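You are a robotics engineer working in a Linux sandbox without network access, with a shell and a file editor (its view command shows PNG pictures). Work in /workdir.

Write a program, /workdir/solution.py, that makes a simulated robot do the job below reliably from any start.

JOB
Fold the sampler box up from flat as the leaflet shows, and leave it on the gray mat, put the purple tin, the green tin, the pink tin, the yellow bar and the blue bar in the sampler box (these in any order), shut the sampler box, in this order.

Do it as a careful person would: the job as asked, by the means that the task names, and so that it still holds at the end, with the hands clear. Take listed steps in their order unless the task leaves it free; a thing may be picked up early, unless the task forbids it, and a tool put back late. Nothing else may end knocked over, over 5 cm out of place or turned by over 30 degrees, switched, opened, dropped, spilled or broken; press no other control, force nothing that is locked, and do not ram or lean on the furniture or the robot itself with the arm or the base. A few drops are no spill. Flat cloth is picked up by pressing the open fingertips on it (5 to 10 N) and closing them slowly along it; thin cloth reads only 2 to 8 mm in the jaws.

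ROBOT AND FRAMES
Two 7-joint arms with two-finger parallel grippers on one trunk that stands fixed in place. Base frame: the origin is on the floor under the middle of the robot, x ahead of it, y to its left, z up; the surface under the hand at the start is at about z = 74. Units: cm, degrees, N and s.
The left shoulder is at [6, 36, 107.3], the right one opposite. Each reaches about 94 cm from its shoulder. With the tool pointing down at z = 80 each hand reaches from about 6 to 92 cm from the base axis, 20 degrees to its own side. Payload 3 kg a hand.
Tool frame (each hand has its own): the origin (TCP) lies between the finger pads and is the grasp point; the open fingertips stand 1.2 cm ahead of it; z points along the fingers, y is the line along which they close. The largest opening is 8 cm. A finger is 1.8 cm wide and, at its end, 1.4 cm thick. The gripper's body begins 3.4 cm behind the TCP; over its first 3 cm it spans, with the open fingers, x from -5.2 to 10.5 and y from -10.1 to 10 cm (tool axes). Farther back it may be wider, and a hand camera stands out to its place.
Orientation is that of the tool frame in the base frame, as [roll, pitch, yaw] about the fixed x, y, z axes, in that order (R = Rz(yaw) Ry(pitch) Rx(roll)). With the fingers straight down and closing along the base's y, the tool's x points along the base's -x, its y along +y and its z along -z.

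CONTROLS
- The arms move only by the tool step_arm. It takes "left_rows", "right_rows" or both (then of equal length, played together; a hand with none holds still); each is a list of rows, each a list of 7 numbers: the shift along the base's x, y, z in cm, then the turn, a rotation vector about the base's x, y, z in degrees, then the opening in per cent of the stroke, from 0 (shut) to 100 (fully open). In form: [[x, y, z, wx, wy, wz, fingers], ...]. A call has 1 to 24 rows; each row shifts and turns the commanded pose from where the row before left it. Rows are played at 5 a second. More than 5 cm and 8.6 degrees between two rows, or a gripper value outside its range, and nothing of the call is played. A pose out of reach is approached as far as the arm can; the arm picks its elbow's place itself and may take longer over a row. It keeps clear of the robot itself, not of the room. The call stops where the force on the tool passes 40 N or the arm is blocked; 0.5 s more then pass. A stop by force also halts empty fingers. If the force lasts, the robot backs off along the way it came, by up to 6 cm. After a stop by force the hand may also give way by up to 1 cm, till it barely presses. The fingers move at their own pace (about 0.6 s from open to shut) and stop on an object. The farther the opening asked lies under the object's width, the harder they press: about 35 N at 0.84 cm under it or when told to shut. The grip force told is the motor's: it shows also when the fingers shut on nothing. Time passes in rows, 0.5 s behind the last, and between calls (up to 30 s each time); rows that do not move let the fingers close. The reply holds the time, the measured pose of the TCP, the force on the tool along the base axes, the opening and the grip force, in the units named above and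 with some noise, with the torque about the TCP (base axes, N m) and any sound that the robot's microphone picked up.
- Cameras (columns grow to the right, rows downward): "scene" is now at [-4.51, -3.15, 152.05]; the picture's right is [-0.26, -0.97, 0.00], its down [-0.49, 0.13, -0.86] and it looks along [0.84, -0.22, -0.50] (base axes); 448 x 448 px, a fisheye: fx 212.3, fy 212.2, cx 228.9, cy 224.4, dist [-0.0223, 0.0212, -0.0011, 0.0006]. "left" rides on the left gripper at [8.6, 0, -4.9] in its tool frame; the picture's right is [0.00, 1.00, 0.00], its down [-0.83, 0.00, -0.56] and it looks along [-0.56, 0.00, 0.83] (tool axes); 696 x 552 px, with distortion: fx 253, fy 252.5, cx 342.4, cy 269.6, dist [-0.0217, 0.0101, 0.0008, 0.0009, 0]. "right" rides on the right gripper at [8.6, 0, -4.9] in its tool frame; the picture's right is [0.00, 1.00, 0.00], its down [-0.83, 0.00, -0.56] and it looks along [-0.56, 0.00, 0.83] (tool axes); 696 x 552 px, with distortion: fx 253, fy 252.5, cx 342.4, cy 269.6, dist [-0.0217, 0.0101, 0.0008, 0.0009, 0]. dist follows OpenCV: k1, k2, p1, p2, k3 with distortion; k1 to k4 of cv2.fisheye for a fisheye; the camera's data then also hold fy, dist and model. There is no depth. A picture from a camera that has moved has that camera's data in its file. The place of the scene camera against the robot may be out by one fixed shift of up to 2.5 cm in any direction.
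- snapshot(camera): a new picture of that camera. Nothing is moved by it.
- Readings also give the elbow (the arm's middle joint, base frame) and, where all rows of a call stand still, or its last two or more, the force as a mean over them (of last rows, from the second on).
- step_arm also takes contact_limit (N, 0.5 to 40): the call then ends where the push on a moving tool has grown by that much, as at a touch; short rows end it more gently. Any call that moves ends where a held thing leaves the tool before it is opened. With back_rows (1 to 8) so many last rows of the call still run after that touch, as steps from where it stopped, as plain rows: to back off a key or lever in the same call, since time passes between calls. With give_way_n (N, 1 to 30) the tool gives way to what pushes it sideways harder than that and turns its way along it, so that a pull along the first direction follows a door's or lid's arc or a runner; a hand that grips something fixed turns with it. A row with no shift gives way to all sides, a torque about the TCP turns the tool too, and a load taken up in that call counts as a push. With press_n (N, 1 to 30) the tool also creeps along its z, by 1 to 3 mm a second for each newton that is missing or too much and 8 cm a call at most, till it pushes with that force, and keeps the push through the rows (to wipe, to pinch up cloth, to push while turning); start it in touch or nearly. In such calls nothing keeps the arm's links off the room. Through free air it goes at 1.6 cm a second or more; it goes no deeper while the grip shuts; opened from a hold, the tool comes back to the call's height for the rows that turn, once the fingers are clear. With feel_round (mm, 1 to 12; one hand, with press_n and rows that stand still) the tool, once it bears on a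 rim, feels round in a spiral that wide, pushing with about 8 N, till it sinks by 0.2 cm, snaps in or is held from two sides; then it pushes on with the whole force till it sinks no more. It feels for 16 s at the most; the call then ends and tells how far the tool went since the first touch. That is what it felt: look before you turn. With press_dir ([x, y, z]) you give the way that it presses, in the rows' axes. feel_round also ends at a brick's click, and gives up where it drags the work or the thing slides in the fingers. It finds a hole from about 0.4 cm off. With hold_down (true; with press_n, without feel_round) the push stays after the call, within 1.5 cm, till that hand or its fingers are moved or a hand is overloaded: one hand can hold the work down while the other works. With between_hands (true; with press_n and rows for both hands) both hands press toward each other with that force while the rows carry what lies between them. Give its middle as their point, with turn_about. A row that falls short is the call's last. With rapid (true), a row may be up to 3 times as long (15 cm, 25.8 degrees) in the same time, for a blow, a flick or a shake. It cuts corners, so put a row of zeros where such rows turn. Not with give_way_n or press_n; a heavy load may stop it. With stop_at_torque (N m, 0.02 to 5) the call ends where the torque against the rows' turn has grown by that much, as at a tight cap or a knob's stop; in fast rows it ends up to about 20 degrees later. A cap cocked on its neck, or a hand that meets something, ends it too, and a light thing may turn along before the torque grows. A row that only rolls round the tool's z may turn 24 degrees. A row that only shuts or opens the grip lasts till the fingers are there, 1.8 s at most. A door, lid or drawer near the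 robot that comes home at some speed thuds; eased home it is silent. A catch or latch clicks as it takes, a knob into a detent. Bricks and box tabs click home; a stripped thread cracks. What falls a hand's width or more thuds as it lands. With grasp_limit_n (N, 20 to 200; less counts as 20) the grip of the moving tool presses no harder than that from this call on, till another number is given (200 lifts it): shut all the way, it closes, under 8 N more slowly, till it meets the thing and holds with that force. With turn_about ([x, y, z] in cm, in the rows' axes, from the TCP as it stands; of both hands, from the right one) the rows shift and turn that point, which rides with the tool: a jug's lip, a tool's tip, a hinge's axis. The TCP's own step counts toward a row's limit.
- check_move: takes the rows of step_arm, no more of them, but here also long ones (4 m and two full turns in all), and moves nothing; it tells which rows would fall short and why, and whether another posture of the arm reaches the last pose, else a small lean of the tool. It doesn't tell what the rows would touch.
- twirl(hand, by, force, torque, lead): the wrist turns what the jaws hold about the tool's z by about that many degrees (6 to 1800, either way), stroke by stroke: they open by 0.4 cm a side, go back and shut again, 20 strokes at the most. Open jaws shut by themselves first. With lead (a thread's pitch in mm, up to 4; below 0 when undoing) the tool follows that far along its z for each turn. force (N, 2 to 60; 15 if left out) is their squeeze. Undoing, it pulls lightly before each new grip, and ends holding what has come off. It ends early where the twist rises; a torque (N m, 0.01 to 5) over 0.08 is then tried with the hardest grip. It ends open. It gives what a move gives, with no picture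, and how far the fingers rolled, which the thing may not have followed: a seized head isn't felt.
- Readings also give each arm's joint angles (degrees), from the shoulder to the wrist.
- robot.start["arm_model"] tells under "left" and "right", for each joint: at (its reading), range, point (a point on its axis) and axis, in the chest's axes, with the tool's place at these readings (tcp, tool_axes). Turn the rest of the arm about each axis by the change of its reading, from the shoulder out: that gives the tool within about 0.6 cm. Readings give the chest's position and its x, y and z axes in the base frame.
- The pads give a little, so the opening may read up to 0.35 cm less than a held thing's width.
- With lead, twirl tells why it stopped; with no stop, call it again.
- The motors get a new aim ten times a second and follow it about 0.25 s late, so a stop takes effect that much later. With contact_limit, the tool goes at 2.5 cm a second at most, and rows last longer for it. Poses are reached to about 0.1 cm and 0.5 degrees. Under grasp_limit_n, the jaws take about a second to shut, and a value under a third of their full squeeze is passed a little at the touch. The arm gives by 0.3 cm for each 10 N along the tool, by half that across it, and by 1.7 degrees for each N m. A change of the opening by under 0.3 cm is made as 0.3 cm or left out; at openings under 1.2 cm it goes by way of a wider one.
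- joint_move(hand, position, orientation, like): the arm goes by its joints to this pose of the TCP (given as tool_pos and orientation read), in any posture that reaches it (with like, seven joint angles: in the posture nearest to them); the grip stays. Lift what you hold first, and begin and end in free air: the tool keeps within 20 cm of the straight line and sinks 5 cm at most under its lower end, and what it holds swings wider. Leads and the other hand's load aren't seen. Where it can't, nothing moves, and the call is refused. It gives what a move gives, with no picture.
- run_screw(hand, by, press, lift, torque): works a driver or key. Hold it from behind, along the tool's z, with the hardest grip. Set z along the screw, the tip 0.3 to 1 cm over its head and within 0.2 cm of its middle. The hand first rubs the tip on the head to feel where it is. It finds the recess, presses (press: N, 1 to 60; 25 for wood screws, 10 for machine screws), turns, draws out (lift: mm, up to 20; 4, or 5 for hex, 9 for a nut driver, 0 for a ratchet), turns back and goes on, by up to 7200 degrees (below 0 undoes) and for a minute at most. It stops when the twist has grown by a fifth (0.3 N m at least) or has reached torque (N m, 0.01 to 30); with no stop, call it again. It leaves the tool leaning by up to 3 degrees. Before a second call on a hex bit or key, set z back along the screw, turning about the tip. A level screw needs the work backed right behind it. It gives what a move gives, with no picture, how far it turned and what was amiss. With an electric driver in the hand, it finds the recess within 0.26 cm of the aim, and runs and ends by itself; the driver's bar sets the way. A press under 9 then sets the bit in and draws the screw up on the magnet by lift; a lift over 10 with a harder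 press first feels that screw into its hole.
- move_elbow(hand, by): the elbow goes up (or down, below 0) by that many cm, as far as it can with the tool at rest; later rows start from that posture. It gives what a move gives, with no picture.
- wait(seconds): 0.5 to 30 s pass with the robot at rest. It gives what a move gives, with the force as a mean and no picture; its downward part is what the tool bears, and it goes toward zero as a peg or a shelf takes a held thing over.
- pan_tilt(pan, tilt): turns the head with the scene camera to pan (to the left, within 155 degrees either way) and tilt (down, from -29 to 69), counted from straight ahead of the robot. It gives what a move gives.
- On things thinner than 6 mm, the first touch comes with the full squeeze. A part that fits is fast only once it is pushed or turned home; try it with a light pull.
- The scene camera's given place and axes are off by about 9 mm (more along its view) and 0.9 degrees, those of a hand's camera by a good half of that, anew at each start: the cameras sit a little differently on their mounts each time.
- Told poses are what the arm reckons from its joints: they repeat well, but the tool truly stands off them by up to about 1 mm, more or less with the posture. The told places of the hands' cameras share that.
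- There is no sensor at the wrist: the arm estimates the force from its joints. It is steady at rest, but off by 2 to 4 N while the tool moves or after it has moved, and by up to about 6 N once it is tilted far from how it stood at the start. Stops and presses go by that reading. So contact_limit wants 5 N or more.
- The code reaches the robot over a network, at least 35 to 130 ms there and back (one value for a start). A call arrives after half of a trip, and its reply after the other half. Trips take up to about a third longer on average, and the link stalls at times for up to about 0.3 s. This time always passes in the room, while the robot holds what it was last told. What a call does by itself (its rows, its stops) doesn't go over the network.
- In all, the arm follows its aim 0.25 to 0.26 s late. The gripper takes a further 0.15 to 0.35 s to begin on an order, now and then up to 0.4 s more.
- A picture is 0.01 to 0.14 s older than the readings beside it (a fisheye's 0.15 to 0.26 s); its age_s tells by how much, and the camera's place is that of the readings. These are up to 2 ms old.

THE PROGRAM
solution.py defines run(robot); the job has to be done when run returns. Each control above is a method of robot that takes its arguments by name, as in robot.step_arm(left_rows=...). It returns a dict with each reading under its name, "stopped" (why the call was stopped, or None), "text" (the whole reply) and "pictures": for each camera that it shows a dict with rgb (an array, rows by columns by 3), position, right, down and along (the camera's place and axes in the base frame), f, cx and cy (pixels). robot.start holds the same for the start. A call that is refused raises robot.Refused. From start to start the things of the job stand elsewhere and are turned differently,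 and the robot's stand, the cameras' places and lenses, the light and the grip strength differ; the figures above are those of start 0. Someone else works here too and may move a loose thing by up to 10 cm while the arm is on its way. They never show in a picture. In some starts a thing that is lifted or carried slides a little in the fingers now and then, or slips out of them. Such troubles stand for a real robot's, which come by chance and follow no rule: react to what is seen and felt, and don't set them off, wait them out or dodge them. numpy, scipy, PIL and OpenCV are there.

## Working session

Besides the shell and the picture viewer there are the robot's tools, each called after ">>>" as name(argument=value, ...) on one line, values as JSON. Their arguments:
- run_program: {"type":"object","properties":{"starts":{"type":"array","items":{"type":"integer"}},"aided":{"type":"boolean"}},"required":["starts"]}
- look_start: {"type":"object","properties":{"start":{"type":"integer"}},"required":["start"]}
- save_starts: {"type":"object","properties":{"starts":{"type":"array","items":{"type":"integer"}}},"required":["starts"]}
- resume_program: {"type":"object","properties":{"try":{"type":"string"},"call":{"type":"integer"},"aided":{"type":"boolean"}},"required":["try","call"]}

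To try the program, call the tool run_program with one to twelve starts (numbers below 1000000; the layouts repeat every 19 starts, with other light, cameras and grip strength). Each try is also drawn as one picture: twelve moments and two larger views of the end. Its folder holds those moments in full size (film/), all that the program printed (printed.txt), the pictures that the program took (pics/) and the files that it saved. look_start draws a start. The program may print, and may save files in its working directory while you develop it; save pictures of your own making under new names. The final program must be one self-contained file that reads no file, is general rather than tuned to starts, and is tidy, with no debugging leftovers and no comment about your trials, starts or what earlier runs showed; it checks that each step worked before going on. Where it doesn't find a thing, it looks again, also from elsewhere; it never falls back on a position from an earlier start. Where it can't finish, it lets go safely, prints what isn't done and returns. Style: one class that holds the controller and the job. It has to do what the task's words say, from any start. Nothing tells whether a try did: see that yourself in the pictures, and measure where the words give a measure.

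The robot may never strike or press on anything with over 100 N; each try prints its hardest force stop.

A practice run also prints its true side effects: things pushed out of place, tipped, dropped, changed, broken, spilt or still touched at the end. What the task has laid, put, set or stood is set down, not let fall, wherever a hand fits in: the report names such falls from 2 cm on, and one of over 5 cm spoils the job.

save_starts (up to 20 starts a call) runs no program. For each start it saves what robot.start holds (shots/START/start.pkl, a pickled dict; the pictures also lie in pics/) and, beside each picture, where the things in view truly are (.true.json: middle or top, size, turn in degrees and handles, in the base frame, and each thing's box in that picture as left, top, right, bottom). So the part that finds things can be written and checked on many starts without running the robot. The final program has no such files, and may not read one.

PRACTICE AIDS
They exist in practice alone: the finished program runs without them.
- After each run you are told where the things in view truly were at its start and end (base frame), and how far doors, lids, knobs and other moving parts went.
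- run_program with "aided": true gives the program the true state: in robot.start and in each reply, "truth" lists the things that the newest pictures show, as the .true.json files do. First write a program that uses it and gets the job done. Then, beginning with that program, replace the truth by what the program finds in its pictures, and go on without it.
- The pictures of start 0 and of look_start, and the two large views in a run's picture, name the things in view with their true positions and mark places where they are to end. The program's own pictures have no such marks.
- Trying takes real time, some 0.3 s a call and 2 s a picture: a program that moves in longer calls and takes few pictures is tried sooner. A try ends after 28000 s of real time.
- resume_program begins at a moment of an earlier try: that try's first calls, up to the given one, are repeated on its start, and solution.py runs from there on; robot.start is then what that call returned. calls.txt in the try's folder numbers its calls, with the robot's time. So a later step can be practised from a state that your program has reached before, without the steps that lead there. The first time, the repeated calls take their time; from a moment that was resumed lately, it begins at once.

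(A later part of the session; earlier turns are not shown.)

```bash
cd /workdir; cat > lib.py <<'E'
import numpy as np, time
from scipy.spatial.transform import Rotation as Rot
def rpy2R(o): return Rot.from_euler('xyz',o,degrees=True).as_matrix()
def R2rpy(R): return Rot.from_matrix(R).as_euler('xyz',degrees=True)
def unit(v):
    v=np.asarray(v,float); return v/np.linalg.norm(v)
def frame(z,y):
    z=unit(z); y=np.asarray(y,float); y=unit(y-z*(y@z)); return np.column_stack([np.cross(y,z),y,z])
class Ctl:
    def __init__(s,robot):
        s.r=robot; s.last=robot.start; s.grip={h:s.last[h+'_finger_gap']/8*100 for h in('left','right')}
    def pose(s,h): return np.array(s.last[h+'_tool_pos'],float), rpy2R(s.last[h+'_orientation'])
    def rows(s,h,wps,step=3.0,ang=7.0):
        p,R=s.pose(h); rows=[]; g=min(100,s.grip[h])
        for w in wps:
            p1=p if w[0] is None else np.asarray(w[0],float); R1=R if w[1] is None else w[1]
            if len(w)>2 and w[2] is not None: g=min(100,w[2]/8*100)
            rv=Rot.from_matrix(R1@R.T).as_rotvec(degrees=True)
            n=max(1,int(np.ceil(max(np.linalg.norm(p1-p)/step,np.linalg.norm(rv)/ang))))
            rows+=[list((p1-p)/n)+list(rv/n)+[g]]*n; p,R=p1,R1
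        s.grip[h]=g
        return rows
    def go(s,left=None,right=None,step=3.0,ang=7.0,**kw):
        rr={h:s.rows(h,w,step,ang) for h,w in(('left',left),('right',right)) if w}
        n=max(len(v) for v in rr.values())
        for h,v in rr.items(): v+=[[0]*6+[v[-1][6]]]*(n-len(v))
        for i in range(0,n,24):
            s.last=s.r.step_arm(**{h+'_rows':[[float(x) for x in r] for r in v[i:i+24]] for h,v in rr.items()},**kw)
            if s.last['stopped']: print('STOP',s.last['stopped']); break
        return s.last
    def snap(s,c):
        r=s.r.snapshot(camera=c); return r['pictures'][c] if 'pictures' in r else r[c]
def camR(along,right):
    # tool rotation so that the hand camera looks along `along` with picture right `right`
    C=np.column_stack([[0,1,0],unit([-.8269,0,-.5624]),unit([-.5624,0,.8269])])
    a=unit(along); r=np.asarray(right,float); r=unit(r-a*(r@a)); W=np.column_stack([r,np.cross(a,r),a])
    return W@C.T
def campose(pos,along,right):
    R=camR(along,right); return np.asarray(pos,float)-R@np.array([8.6,0,-4.9]),R
E
cat > solution.py <<'E'
import sys,os
sys.path.insert(0,'/workdir')
from lib import *
def run(robot):
    print(os.getcwd(), dir(robot))
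    c=Ctl(robot)
    r=c.go(right=[campose([62,-11,104],[0.75,0,-0.66],[0,1,0])]); print(r['text']); print(r.keys())
    c.snap('right')
    for y in(-22,-11,0):
        for x,z in((70,93),(76,103)):
            r=c.go(right=[campose([x,y,z+3],[0.7,0,-0.7],[0,1,0])]); print(r['right_tool_pos'],r['right_joint angles'])
            c.snap('right')
    r=c.go(right=[campose([58,-12,108],[0.,0,-1],[0,1,0])]); print(r['text'])
    c.snap('right')
    r=c.go(right=[campose([58,-2,98],[0.,0,-1],[0,1,0])]); 
    c.snap('right')
    r=c.go(right=[campose([63,-22,98],[0.,0,-1],[0,1,0])]); 
    c.snap('right')
E
```

```text
(no output)
```

>>> run_program(starts=[0], aided=true)

```text
start 0: the program ran to its end; ended at 18 s after 20 calls; force stops 0; side effects: none; picture: runs/002_start0/film.png
truly, at the start (base frame, cm): sampler box middle [57.6, -7.1, 74.2], turned -158.0 degrees; gray mat top [62.1, -11.0, 74.0], turned -90.0 degrees; purple tin middle [60.6, 37.3, 75.9], turned 34.0 degrees; sampler box inside top [57.7, -7.2, 74.3], turned -158.0 degrees; green tin middle [65.7, 29.9, 75.9], turned 34.0 degrees; pink tin middle [70.7, 22.4, 75.9], turned 34.0 degrees; yellow bar middle [56.6, 29.8, 75.9], turned 34.0 degrees; blue bar middle [62.2, 21.5, 75.9], turned 34.0 degrees; sampler box back wall middle [61.4, -16.6, 74.2], turned to -0.0 degrees (shut 90.0, open 0.0); sampler box left back ear middle [72.3, -12.2, 74.2], turned to 0.0 degrees (shut 90.0, open 0.0); sampler box left side middle [68.6, -2.7, 74.2], turned to 0.0 degrees (shut 90.0, open 0.0); cream prep board middle [62.6, 27.8, 74.5], turned 34.0 degrees; sampler box lid middle [65.0, -25.6, 74.2], turned to 0.0 degrees (shut 90.0, open 0.0); box leaflet middle [90.1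, -11.0, 87.3], turned -90.0 degrees; sampler box left lid wing middle [75.1, -22.0, 74.2], turned to 0.0 degrees (shut 90.0, open 0.0); sampler box right back ear middle [50.5, -20.8, 74.2], turned to 0.0 degrees (shut 90.0, open 0.0)
truly, at the end (base frame, cm): sampler box middle [57.6, -7.1, 74.2], turned -158.0 degrees; gray mat top [62.1, -11.0, 74.0], turned -90.0 degrees; purple tin middle [60.6, 37.3, 75.9], turned 34.0 degrees; sampler box inside top [57.7, -7.2, 74.3], turned -158.0 degrees; green tin middle [65.7, 29.9, 75.9], turned 34.0 degrees; pink tin middle [70.7, 22.4, 75.9], turned 34.0 degrees; yellow bar middle [56.6, 29.8, 75.9], turned 34.0 degrees; blue bar middle [62.2, 21.5, 75.9], turned 34.0 degrees; sampler box lid middle [65.0, -25.6, 74.2], turned to 0.0 degrees (shut 90.0, open 0.0); sampler box left lid wing middle [75.1, -22.0, 74.2], turned to 0.0 degrees (shut 90.0, open 0.0); sampler box back wall middle [61.4, -16.6, 74.2], turned to -0.0 degrees (shut 90.0, open 0.0); sampler box left back ear middle [72.3, -12.2, 74.2], turned to 0.0 degrees (shut 90.0, open 0.0); sampler box lid flap middle [68.4, -34.3, 74.2], turned to 0.0 degrees (shut 90.0, open 0.0); sampler box right lid wing middle [55.1, -29.9, 74.2], turned to 0.0 degrees (shut 90.0, open 0.0); sampler box right back ear middle [50.5, -20.8, 74.2], turned to 0.0 degrees (shut 90.0, open 0.0); sampler box left side middle [68.6, -2.7, 74.2], turned to 0.0 degrees (shut 90.0, open 0.0)
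truly, parts that move: sampler box back wall turns from 90 (shut) to 0 (open) degrees: -0 at the start, -0 to -0 on the way, -0 at the end; sampler box left back ear turns from 90 (shut) to 0 (open) degrees: 0 at the start, 0 to 0 on the way, 0 at the end; sampler box left side turns from 90 (shut) to 0 (open) degrees: 0 at the start, 0 to 0 on the way, 0 at the end; sampler box lid turns from 90 (shut) to 0 (open) degrees: 0 at the start, 0 to 0 on the way, 0 at the end; sampler box left lid wing turns from 90 (shut) to 0 (open) degrees: 0 at the start, 0 to 0 on the way, 0 at the end; sampler box right back ear turns from 90 (shut) to 0 (open) degrees: 0 at the start, 0 to 0 on the way, 0 at the end; sampler box left front ear turns from 90 (shut) to 0 (open) degrees: -0 at the start, -0 to -0 on the way, -0 at the end; sampler box lid flap turns from 90 (shut) to 0 (open) degrees: 0 at the start, 0 to 0 on the way, 0 at the end
_', '__weakref__', '_answer', '_n', 'start']
clock: 1.2
left_tool_pos: [52.9, 35.5, 102.45]
left_orientation: [-180.0, 0.0, -179.9]
left_contact_force: [-0.2, -0.4, 1.0]
left_torque: [0.0, -0.04, 0.01]
left_finger_gap: 8.0
left_gripper_force: 0.0
left_joint angles: [0.7, -10.1, -0.1, 137.4, 0.0, 52.7, 0.7]
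left_elbow: [8.61, 36.01, 139.88]
right_tool_pos: [71.53, -11.0, 101.5]
right_orientation: [-179.9, 14.5, 180.0]
right_contact_force: [0.3, -0.3, -0.1]
right_torque: [0.02, 0.13, 0.08]
right_finger_gap: 8.0
right_gripper_force: 0.0
right_joint angles: [19.8, 23.0, 2.3, 99.4, -9.0, 44.5, 27.5]
right_elbow: [24.71, -28.9, 133.2]
right joints allow a turn about the tool's z of: [100.0, -250.0]
chest position: [-0.02, 0.01, 107.31]
chest axes: [[1.0, 0.0, 0.0001], [0.0, 1.0, 0.0], [-0.0001, 0.0, 1.0]]
head pan, tilt: [-14.8, 30.1]
dict_keys(['stopped', 'text', 'clock', 'left_tool_pos', 'left_orientation', 'left_contact_force', 'left_torque', 'left_finger_gap', 'left_gripper_force', 'left_joint angles', 'left_elbow', 'right_tool_pos', 'right_orientation', 'right_contact_force', 'right_torque', 'right_finger_gap', 'right_gripper_force', 'right_joint angles', 'right_elbow', "right joints allow a turn about the tool's z of", 'chest position', 'chest axes', 'head pan, tilt', 'truth', 'pictures'])
[79.39, -22.01, 92.71] [9.7, 38.5, 1.7, 86.8, -4.5, 44.1, 14.0]
[85.34, -22.05, 102.72] [9.3, 47.4, 1.9, 56.4, -3.6, 65.6, 11.7]
[79.35, -10.93, 92.92] [18.3, 44.2, 1.7, 76.5, -6.4, 49.1, 23.2]
[84.92, -11.07, 102.26] [17.8, 66.5, 1.8, 22.7, -4.8, 80.9, 18.8]
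[79.36, -0.07, 92.73] [27.4, 56.1, -0.6, 55.6, -5.2, 58.8, 29.1]
[81.49, -0.01, 96.38] [26.6, 71.3, -0.4, 22.5, -4.5, 76.5, 26.9]
clock: 13.9
left_tool_pos: [52.92, 35.46, 102.46]
left_orientation: [-180.0, 0.0, -179.9]
left_contact_force: [0.0, 0.1, 0.3]
left_torque: [-0.06, 0.01, 0.07]
left_finger_gap: 8.0
left_gripper_force: 0.1
left_joint angles: [0.7, -10.1, -0.1, 137.4, 0.0, 52.8, 0.7]
left_elbow: [8.59, 35.99, 139.89]
right_tool_pos: [62.31, -12.03, 99.18]
right_orientation: [-180.0, -34.0, -179.9]
right_contact_force: [-0.9, 1.4, 0.4]
right_torque: [0.03, -0.1, 0.14]
right_finger_gap: 8.0
right_gripper_force: 0.1
right_joint angles: [16.1, 37.6, 4.4, 73.9, 8.6, 100.7, 19.4]
right_elbow: [30.6, -28.2, 127.29]
right joints allow a turn about the tool's z of: [110.0, -260.0]
chest position: [-0.01, 0.0, 107.31]
chest axes: [[1.0, 0.0, 0.0], [0.0, 1.0, 0.0001], [0.0, -0.0001, 1.0]]
head pan, tilt: [-14.8, 30.1]
```

```bash
cd /workdir; ls -R runs/002_start0 | head -80; cat runs/002_start0/calls.txt; head -c 900 runs/002_start0/printed.txt; ls pics
```

```text
runs/002_start0:
calls.txt
film
film.png
pics
printed.txt
solution.py

runs/002_start0/film:
00_0s.png
01_0s.png
02_6s.png
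03_6s.png
04_6s.png
05_6s.png
06_14s.png
07_14s.png
08_14s.png
09_14s.png
10_18s.png
11_18s.png

runs/002_start0/pics:
000_left.json
000_left.png
000_right.json
000_right.png
000_scene.json
000_scene.png
002_right.json
002_right.png
004_right.json
004_right.png
006_right.json
006_right.png
009_right.json
009_right.png
011_right.json
011_right.png
013_right.json
013_right.png
015_right.json
015_right.png
018_right.json
018_right.png
020_right.json
020_right.png
022_right.json
022_right.png
1 1.2 s step_arm
2 1.2 s snapshot
3 3.2 s step_arm
4 3.2 s snapshot
5 4.6 s step_arm
6 4.7 s snapshot
7 6.5 s step_arm
8 6.5 s snapshot
9 8.1 s step_arm
10 8.1 s snapshot
11 10.1 s step_arm
12 10.2 s snapshot
13 11.3 s step_arm
14 11.3 s snapshot
15 13.9 s step_arm
16 13.9 s snapshot
17 15.5 s step_arm
18 15.6 s snapshot
19 17.6 s step_arm
20 17.6 s snapshot
/workdir/runs/002_start0 ['Refused', '__class__', '__copy__', '__deepcopy__', '__delattr__', '__dict__', '__dir__', '__doc__', '__eq__', '__firstlineno__', '__format__', '__ge__', '__getattr__', '__getattribute__', '__getstate__', '__gt__', '__hash__', '__init__', '__init_subclass__', '__le__', '__lt__', '__module__', '__ne__', '__new__', '__reduce__', '__reduce_ex__', '__repr__', '__setattr__', '__sizeof__', '__static_attributes__', '__str__', '__subclasshook__', '__weakref__', '_answer', '_n', 'start']
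clock: 1.2
left_tool_pos: [52.9, 35.5, 102.45]
left_orientation: [-180.0, 0.0, -179.9]
left_contact_force: [-0.2, -0.4, 1.0]
left_torque: [0.0, -0.04, 0.01]
left_finger_gap: 8.0
left_gripper_force: 0.0
left_joint angles: [0.7, -10.1, -0.1, 137.4, 0.0, 52.7, 0.7]
left_elbow: [8.61, 36.01, 139.88]
right_tool_pos: [71.53, -11.0, 101.5]
right_orientation: [-179.9, 14.5, 180.0]
right_contact_sheet.png
```

View /workdir/runs/002_start0/film.png

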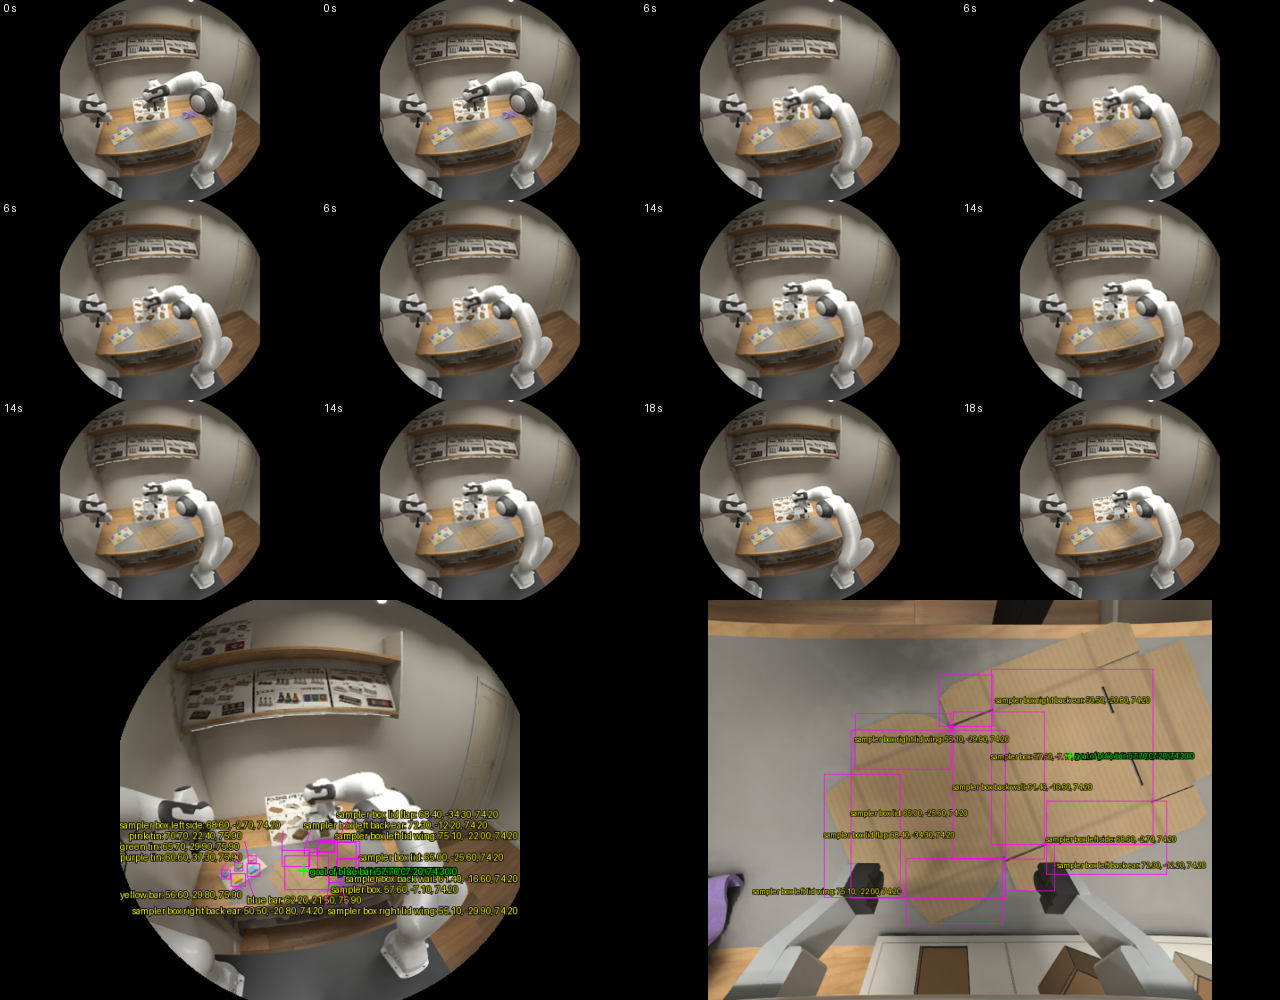

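```bash
cd /workdir; cat > viz.py <<'E'
import numpy as np, cv2, json
def load(p):
    c=json.load(open(p[:-4]+'.json')); c['rgb']=cv2.imread(p)[:,:,::-1].copy()
    for k in('position','right','down','along'): c[k]=np.array(c[k],float)
    return c
def project(c,P):
    P=np.asarray(P,float); d=P-c['position']; x=d@c['right']; y=d@c['down']; z=d@c['along']
    k=c['dist']
    if c['model']=='fisheye':
        r=np.hypot(x,y); t=np.arctan2(r,z); td=t*(1+k[0]*t**2+k[1]*t**4+k[2]*t**6+k[3]*t**8); s=td/np.maximum(r,1e-9)
        return np.stack([c['cx']+c['f']*x*s,c['cy']+c['fy']*y*s],-1)
    z=np.maximum(z,1e-3); x=x/z; y=y/z; r2=np.minimum(x*x+y*y,6); q=1+k[0]*r2+k[1]*r2*r2+k[4]*r2**3
    xd=x*q+2*k[2]*x*y+k[3]*(r2+2*x*x); yd=y*q+k[2]*(r2+2*y*y)+2*k[3]*x*y
    return np.stack([c['cx']+c['f']*xd,c['cy']+c['fy']*yd],-1)
def rect(c,o,ex,ey,xr,yr,ppc):
    xs=np.arange(xr[0],xr[1],1/ppc); ys=np.arange(yr[0],yr[1],1/ppc)
    X,Y=np.meshgrid(xs,ys); P=np.asarray(o)+X[...,None]*np.asarray(ex)+Y[...,None]*np.asarray(ey)
    uv=project(c,P).astype(np.float32)
    return cv2.remap(c['rgb'],uv[...,0],uv[...,1],cv2.INTER_CUBIC)
def save(p,im): cv2.imwrite(p,np.ascontiguousarray(im[:,:,::-1]))
E
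python3 -c "
from viz import *
e=np.array([-19.3,0,-26.5]); e/=np.linalg.norm(e)
for n in ['002','004','006','009','011','013','015']:
    c=load(f'runs/002_start0/pics/{n}_right.png')
    save(f'pics/leaf{n}.png',rect(c,[90.1,-11,87.3],[0,-1,0],e,(-22,22),(-17,17),34))
"
```

```text
(no output)
```

View /workdir/pics/leaf011.png

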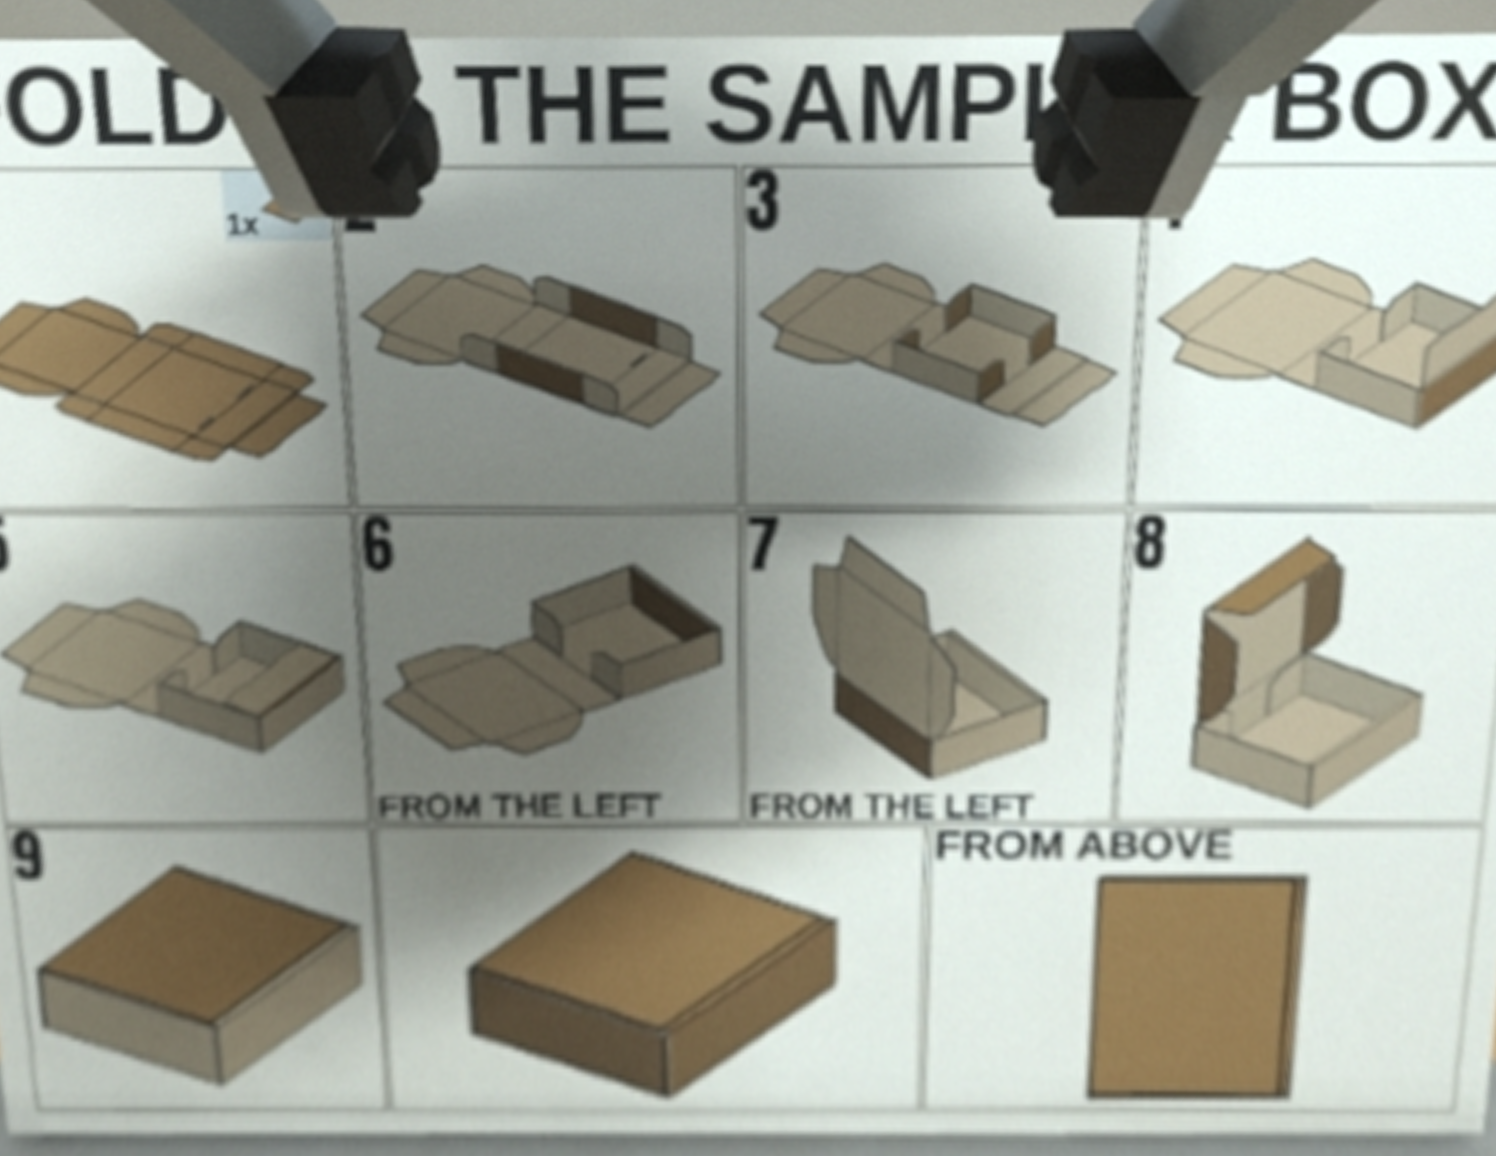

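```bash
cd /workdir; python3 -c "
from viz import *
y=np.radians(-158); ex=np.array([np.cos(y),np.sin(y),0]); ey=np.array([-np.sin(y),np.cos(y),0])
for n in ['018','020','022']:
    c=load(f'runs/002_start0/pics/{n}_right.png')
    im=rect(c,[57.6,-7.1,74.3],ey,ex,(-22,34),(-17,17),28)
    for v in range(-20,35,5): cv2.line(im,(int((v+22)*28),0),(int((v+22)*28),15),(255,0,0),1); cv2.putText(im,str(v),(int((v+22)*28),28),0,0.5,(255,0,0))
    for v in range(-15,16,5): cv2.line(im,(0,int((v+17)*28)),(15,int((v+17)*28)),(255,0,0),1); cv2.putText(im,str(v),(18,int((v+17)*28)),0,0.5,(255,0,0))
    save(f'pics/bl{n}.png',im)
"
```

```text
(no output)
```

View /workdir/pics/bl020.png

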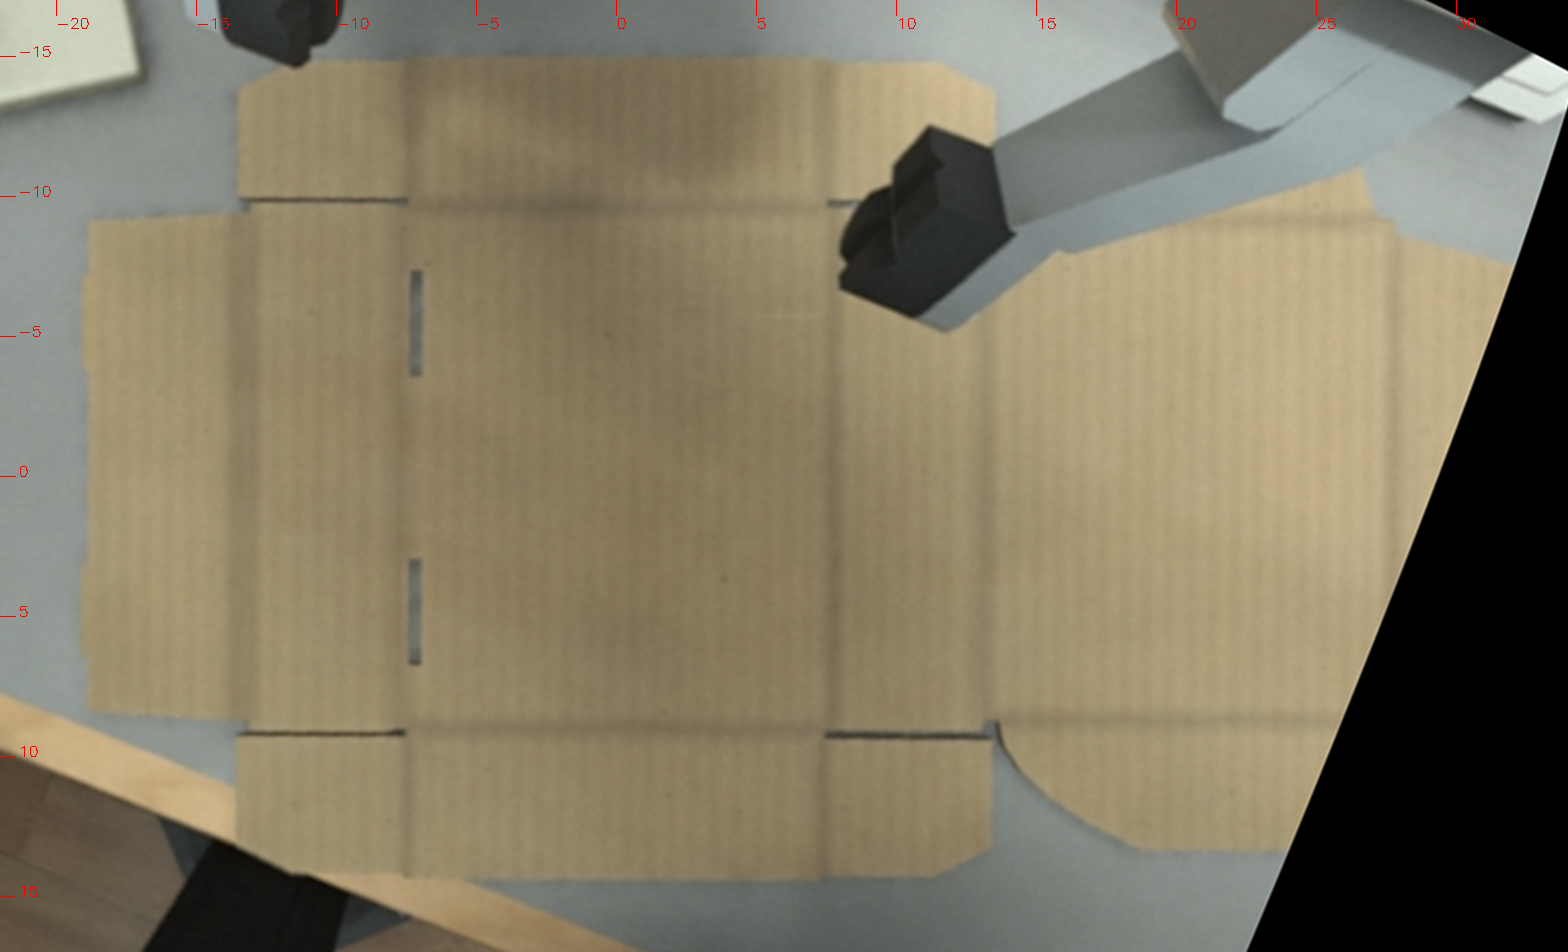

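View /workdir/pics/bl022.png

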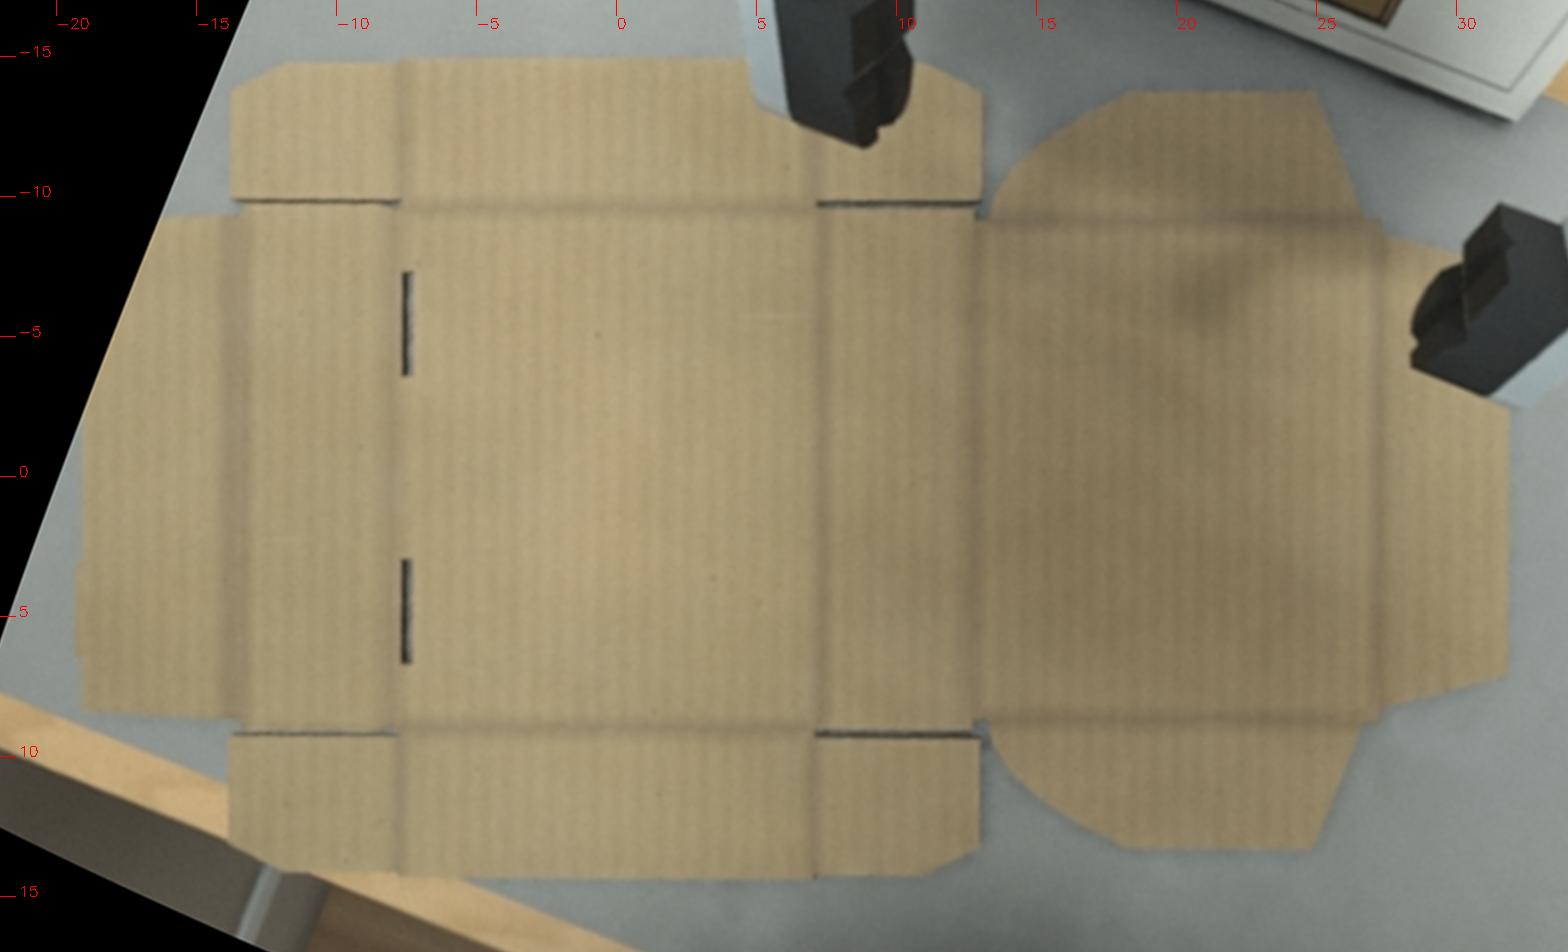

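```bash
cd /workdir; pip list 2>/dev/null | head -40; cat > solution.py <<'E'
import sys,os
sys.path.insert(0,'/workdir')
from lib import *
def run(robot):
    c=Ctl(robot)
    D=frame([0,0,-1],[0,1,0])
    r=c.go(right=[([52,-8,100],D)],left=[campose([52,18,108],[0,-1,-0.15],[1,0,0])]); print(r['left_tool_pos'],r['left_orientation'],r['left_joint angles'])
    c.snap('left')
    r=c.go(right=[([52,-8,100],frame([0,0,-1],[-1,0,0]))]); print(r['right_joint angles'])
    c.snap('left')
    r=c.go(right=[([52,-8,100],frame([0,0,-1],[-1,0,0]),0)]); r=c.go(right=[(None,None,0)]*4)
    c.snap('left'); c.snap('right')
    r=c.go(right=[([52,2,104],None,3)]); 
    c.snap('left')
    r=c.go(right=[([52,-2,104],D,3)]); 
    c.snap('left')
    print(r['truth'])
E
```

```text
(no output)
```

>>> run_program(starts=[8], aided=true)

```text
start 8: the program ran to its end; ended at 15 s after 12 calls; force stops 1, the hardest at 47 N; side effects: none; picture: runs/003_start8/film.png
truly, at the start (base frame, cm): sampler box middle [58.5, -7.8, 74.2], turned 174.0 degrees; gray mat top [57.1, -6.0, 74.0], turned -90.0 degrees; purple tin middle [58.8, 23.8, 75.9], turned -125.0 degrees; sampler box inside top [58.5, -7.9, 74.3], turned 174.0 degrees; green tin middle [51.4, 29.0, 75.9], turned -125.0 degrees; pink tin middle [44.1, 34.1, 75.9], turned -125.0 degrees; yellow bar middle [59.9, 32.3, 75.9], turned -125.0 degrees; blue bar middle [51.7, 38.0, 75.9], turned -125.0 degrees; cream prep board middle [53.6, 32.0, 74.5], turned -125.0 degrees; sampler box back wall middle [57.3, -17.9, 74.2], turned to -0.0 degrees (shut 90.0, open 0.0); sampler box right side middle [46.8, -6.4, 74.2], turned to -0.0 degrees (shut 90.0, open 0.0); sampler box right back ear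 middle [45.7, -16.5, 74.2], turned to 0.0 degrees (shut 90.0, open 0.0); sampler box left side middle [70.2, -9.1, 74.2], turned to -0.0 degrees (shut 90.0, open 0.0); sampler box front wall middle [59.6, 2.4, 74.2], turned to -0.0 degrees (shut 90.0, open 0.0); sampler box left back ear middle [69.0, -19.2, 74.2], turned to 0.0 degrees (shut 90.0, open 0.0); sampler box lid middle [56.2, -27.6, 74.2], turned to 0.0 degrees (shut 90.0, open 0.0)
truly, at the end (base frame, cm): sampler box middle [58.5, -7.8, 74.2], turned 174.0 degrees; gray mat top [57.1, -6.0, 74.0], turned -90.0 degrees; purple tin middle [58.8, 23.8, 75.9], turned -125.0 degrees; sampler box inside top [58.5, -7.9, 74.3], turned 174.0 degrees; green tin middle [51.4, 29.0, 75.9], turned -125.0 degrees; pink tin middle [44.1, 34.1, 75.9], turned -125.0 degrees; yellow bar middle [59.9, 32.3, 75.9], turned -125.0 degrees; blue bar middle [51.7, 38.0, 75.9], turned -125.0 degrees; sampler box right front ear middle [48.0, 3.7, 74.2], turned to -0.0 degrees (shut 90.0, open 0.0); sampler box right side middle [46.8, -6.4, 74.2], turned to -0.0 degrees (shut 90.0, open 0.0); sampler box front wall middle [59.6, 2.4, 74.2], turned to -0.0 degrees (shut 90.0, open 0.0); sampler box wall top middle [60.0, 5.3, 74.2], turned to -0.0 degrees (shut 90.0, open 0.0); sampler box inner wall middle [60.3, 8.1, 74.2], turned to -0.0 degrees (shut 90.0, open 0.0); sampler box right back ear middle [45.7, -16.5, 74.2], turned to 0.0 degrees (shut 90.0, open 0.0); sampler box back wall middle [57.3, -17.9, 74.2], turned to -0.0 degrees (shut 90.0, open 0.0); sampler box left front ear middle [71.3, 1.0, 74.2], turned to -0.0 degrees (shut 90.0, open 0.0)
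truly, parts that move: sampler box back wall turns from 90 (shut) to 0 (open) degrees: -0 at the start, -0 to -0 on the way, -0 at the end; sampler box right side turns from 90 (shut) to 0 (open) degrees: -0 at the start, -0 to -0 on the way, -0 at the end; sampler box right back ear turns from 90 (shut) to 0 (open) degrees: 0 at the start, 0 to 0 on the way, 0 at the end; sampler box left side turns from 90 (shut) to 0 (open) degrees: -0 at the start, -0 to -0 on the way, -0 at the end; sampler box front wall turns from 90 (shut) to 0 (open) degrees: -0 at the start, -0 to -0 on the way, -0 at the end; sampler box left back ear turns from 90 (shut) to 0 (open) degrees: 0 at the start, 0 to 0 on the way, 0 at the end; sampler box lid turns from 90 (shut) to 0 (open) degrees: 0 at the start, 0 to 0 on the way, 0 at the end; sampler box right front ear turns from 90 (shut) to 0 (open) degrees: -0 at the start, -0 to -0 on the way, -0 at the end
.2], 'size': [18.2, 15.1, 0.2], 'yaw': 174.0, 'tilt': 0, 'foot_top_z': [74.0, 74.3]}, {'name': 'gray mat', 'top': [57.1, -6.0, 74.0], 'size': [89.0, 39.0], 'yaw': -90.0}, {'name': 'purple tin', 'centre': [58.8, 23.8, 75.9], 'size': [4.2, 4.2, 1.8], 'yaw': -125.0, 'tilt': 0, 'foot_top_z': [75.0, 76.8]}, {'name': 'sampler box inside', 'top': [58.5, -7.9, 74.3], 'size': [15.6, 11.6], 'yaw': 174.0}, {'name': 'green tin', 'centre': [51.4, 29.0, 75.9], 'size': [4.2, 4.2, 1.8], 'yaw': -125.0, 'tilt': 0, 'foot_top_z': [75.0, 76.8]}, {'name': 'pink tin', 'centre': [44.1, 34.1, 75.9], 'size': [4.2, 4.2, 1.8], 'yaw': -125.0, 'tilt': 0, 'foot_top_z': [75.0, 76.8]}, {'name': 'yellow bar', 'centre': [59.9, 32.3, 75.9], 'size': [3.6, 5.2, 1.8], 'yaw': -125.0, 'tilt': 0, 'foot_top_z': [75.0, 76.8]}, {'name': 'blue bar', 'centre': [51.7, 38.0, 75.9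], 'size': [3.6, 5.2, 1.8], 'yaw': -125.0, 'tilt': 0, 'foot_top_z': [75.0, 76.8]}, {'name': 'sampler box right front ear', 'centre': [48.0, 3.7, 74.2], 'handles': [[48.6, 5.9, 74.2]], 'moves': 'turns', 'axis': [0.99, -0.11, 0.0], 'pivot': [47.6, 0.8, 74.2], 'now': -0.0, 'shut_open': [90.0, 0.0]}, {'name': 'sampler box right side', 'centre': [46.8, -6.4, 74.2], 'moves': 'turns', 'axis': [0.11, 0.99, 0.0], 'pivot': [49.4, -6.7, 74.2], 'now': -0.0, 'shut_open': [90.0, 0.0]}, {'name': 'sampler box front wall', 'centre': [59.6, 2.4, 74.2], 'moves': 'turns', 'axis': [0.99, -0.11, 0.0], 'pivot': [59.3, -0.3, 74.2], 'now': -0.0, 'shut_open': [90.0, 0.0]}, {'name': 'sampler box wall top', 'centre': [60.0, 5.3, 74.2], 'moves': 'turns', 'axis': [0.99, -0.11, 0.0], 'pivot': [59.9, 5.0, 74.2], 'now': -0.0, 'shut_open': [90.0, 0.0]}, {'name': 'sampler box inner wall', 'centre': [60.3, 8.1, 74.2], 'handles': [[60.5, 9.9, 74.2]], 'moves': 'turns', 'axis': [0.99, -0.11, 0.0], 'pivot': [60.0, 5.5, 74.2], 'now': -0.0, 'shut_open': [90.0, 0.0]}, {'name': 'sampler box right back ear', 'centre': [45.7, -16.5, 74.2], 'handles': [[45.8, -18.8, 74.2]], 'moves': 'turns', 'axis': [-0.99, 0.11, 0.0], 'pivot': [45.9, -13.7, 74.2], 'now': 0.0, 'shut_open': [90.0, 0.0]}, {'name': 'sampler box back wall', 'centre': [57.3, -17.9, 74.2], 'moves': 'turns', 'axis': [-0.99, 0.11, 0.0], 'pivot': [57.6, -15.3, 74.2], 'now': -0.0, 'shut_open': [90.0, 0.0]}, {'name': 'sampler box left front ear', 'centre': [71.3, 1.0, 74.2], 'handles': [[70.5, 3.4, 74.2]], 'moves': 'turns', 'axis': [0.99, -0.11, 0.0], 'pivot': [71.0, -1.9, 74.2], 'now': -0.0, 'shut_open': [90.0, 0.0]}]
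```

```bash
cd /workdir; head -c 600 runs/003_start8/printed.txt; ls runs/003_start8/pics/*.png; cat >> viz.py <<'E'
def sheet(paths,out,cols=2,scale=1.0,crop=None):
    ims=[]
    for p in paths:
        im=cv2.imread(p)
        if crop: im=im[crop[1]:crop[3],crop[0]:crop[2]]
        im=cv2.resize(im,None,fx=scale,fy=scale,interpolation=cv2.INTER_CUBIC if scale>1 else cv2.INTER_AREA)
        cv2.putText(im,p.split('/')[-1][:-4],(3,14),0,0.5,(0,255,255),1); ims.append(im)
    h=max(i.shape[0] for i in ims); w=max(i.shape[1] for i in ims)
    ims=[cv2.copyMakeBorder(i,0,h-i.shape[0],0,w-i.shape[1],0) for i in ims]
    while len(ims)%cols: ims.append(np.zeros_like(ims[0]))
    cv2.imwrite(out,np.vstack([np.hstack(ims[i:i+cols]) for i in range(0,len(ims),cols)]))
E
python3 -c "
from viz import *; import glob
sheet(sorted(glob.glob('runs/003_start8/pics/*.png'))[3:],'pics/s.png',3,0.8)"
```

```text
[52.05, 8.52, 111.04] [-179.9, 47.1, 89.9] [33.4, -9.7, -12.7, 131.4, 54.9, 53.6, -102.1]
[20.6, 3.3, 10.9, 125.6, -0.8, 51.4, -58.3]
STOP stopped in row 11 (left hand): the force on the tool passed its limit at 47 N (the readings are from after the stop) (hand on the other arm); the commanded pose is now the measured one
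[{'name': 'sampler box', 'centre': [58.5, -7.8, 74.2], 'size': [18.2, 15.1, 0.2], 'yaw': 174.0, 'tilt': 0, 'foot_top_z': [74.0, 74.3]}, {'name': 'gray mat', 'top': [57.1, -6.0, 74.0], 'size': [89.0, 39.0], 'yaw': -90.0}, {'name': 'purple tin', 'centre': [58.8, 23.8, 75.9], 'sruns/003_start8/pics/000_left.png
runs/003_start8/pics/000_right.png
runs/003_start8/pics/000_scene.png
runs/003_start8/pics/002_left.png
runs/003_start8/pics/005_left.png
runs/003_start8/pics/008_left.png
runs/003_start8/pics/009_right.png
runs/003_start8/pics/011_left.png
runs/003_start8/pics/014_left.png
```

View /workdir/pics/s.png

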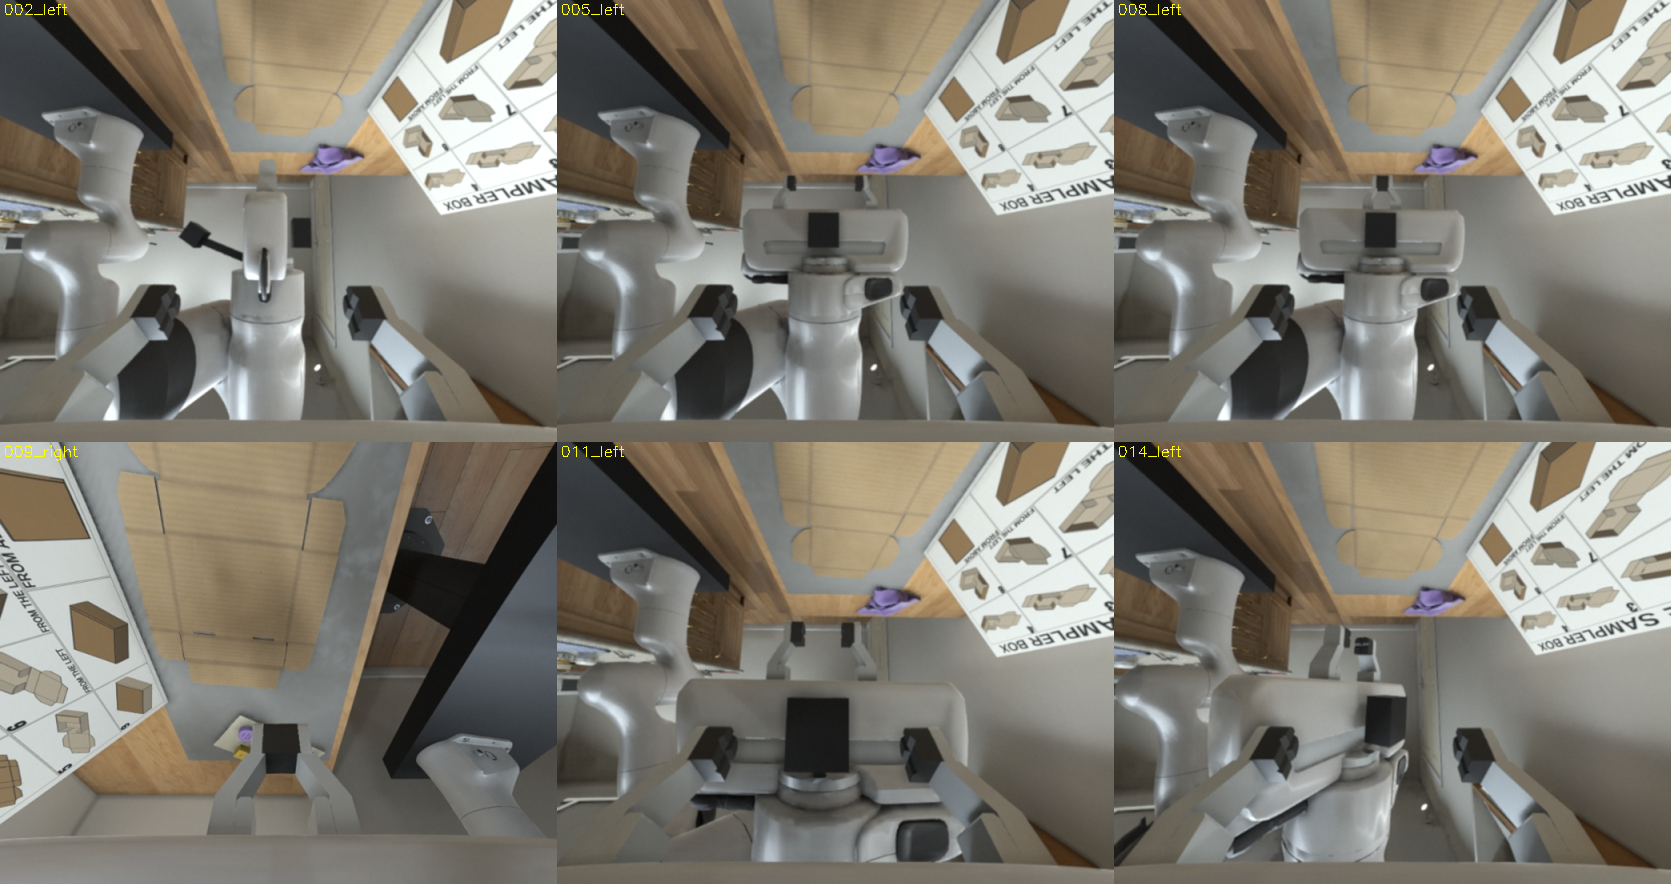

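```bash
cd /workdir; python3 -c "
from viz import *
def grid(im,xr,yr,ppc,st=2):
    for v in range(int(np.ceil(xr[0]/st))*st,xr[1],st):
        u=int((v-xr[0])*ppc); im[:,u]=im[:,u]*0.7+np.array([255,0,0])*0.3; cv2.putText(im,str(v),(u+1,12),0,0.4,(255,255,0))
    for v in range(int(np.ceil(yr[0]/st))*st,yr[1],st):
        u=int((v-yr[0])*ppc); im[u]=im[u]*0.7+np.array([255,0,0])*0.3; cv2.putText(im,str(v),(1,u-1),0,0.4,(255,255,0))
    return im
o=[]
for n,p,sx in [('002',[52,-8,100],-1),('005',[52,-8,100],-1)]:
    c=load(f'runs/003_start8/pics/{n}_left.png')
    o.append(grid(rect(c,p,[sx,0,0],[0,0,-1],(-13,13),(-24,3),26),(-13,13),(-24,3),26))
c=load(f'runs/003_start8/pics/011_left.png')
o.append(grid(rect(c,[52,2,104],[-1,0,0],[0,0,-1],(-1,5),(-6,3),78),(-1,5),(-6,3),78,1))
h=min(i.shape[0] for i in o)
save('pics/s.png',np.hstack([i[:h] for i in o]))
"
```

```text
(no output)
```

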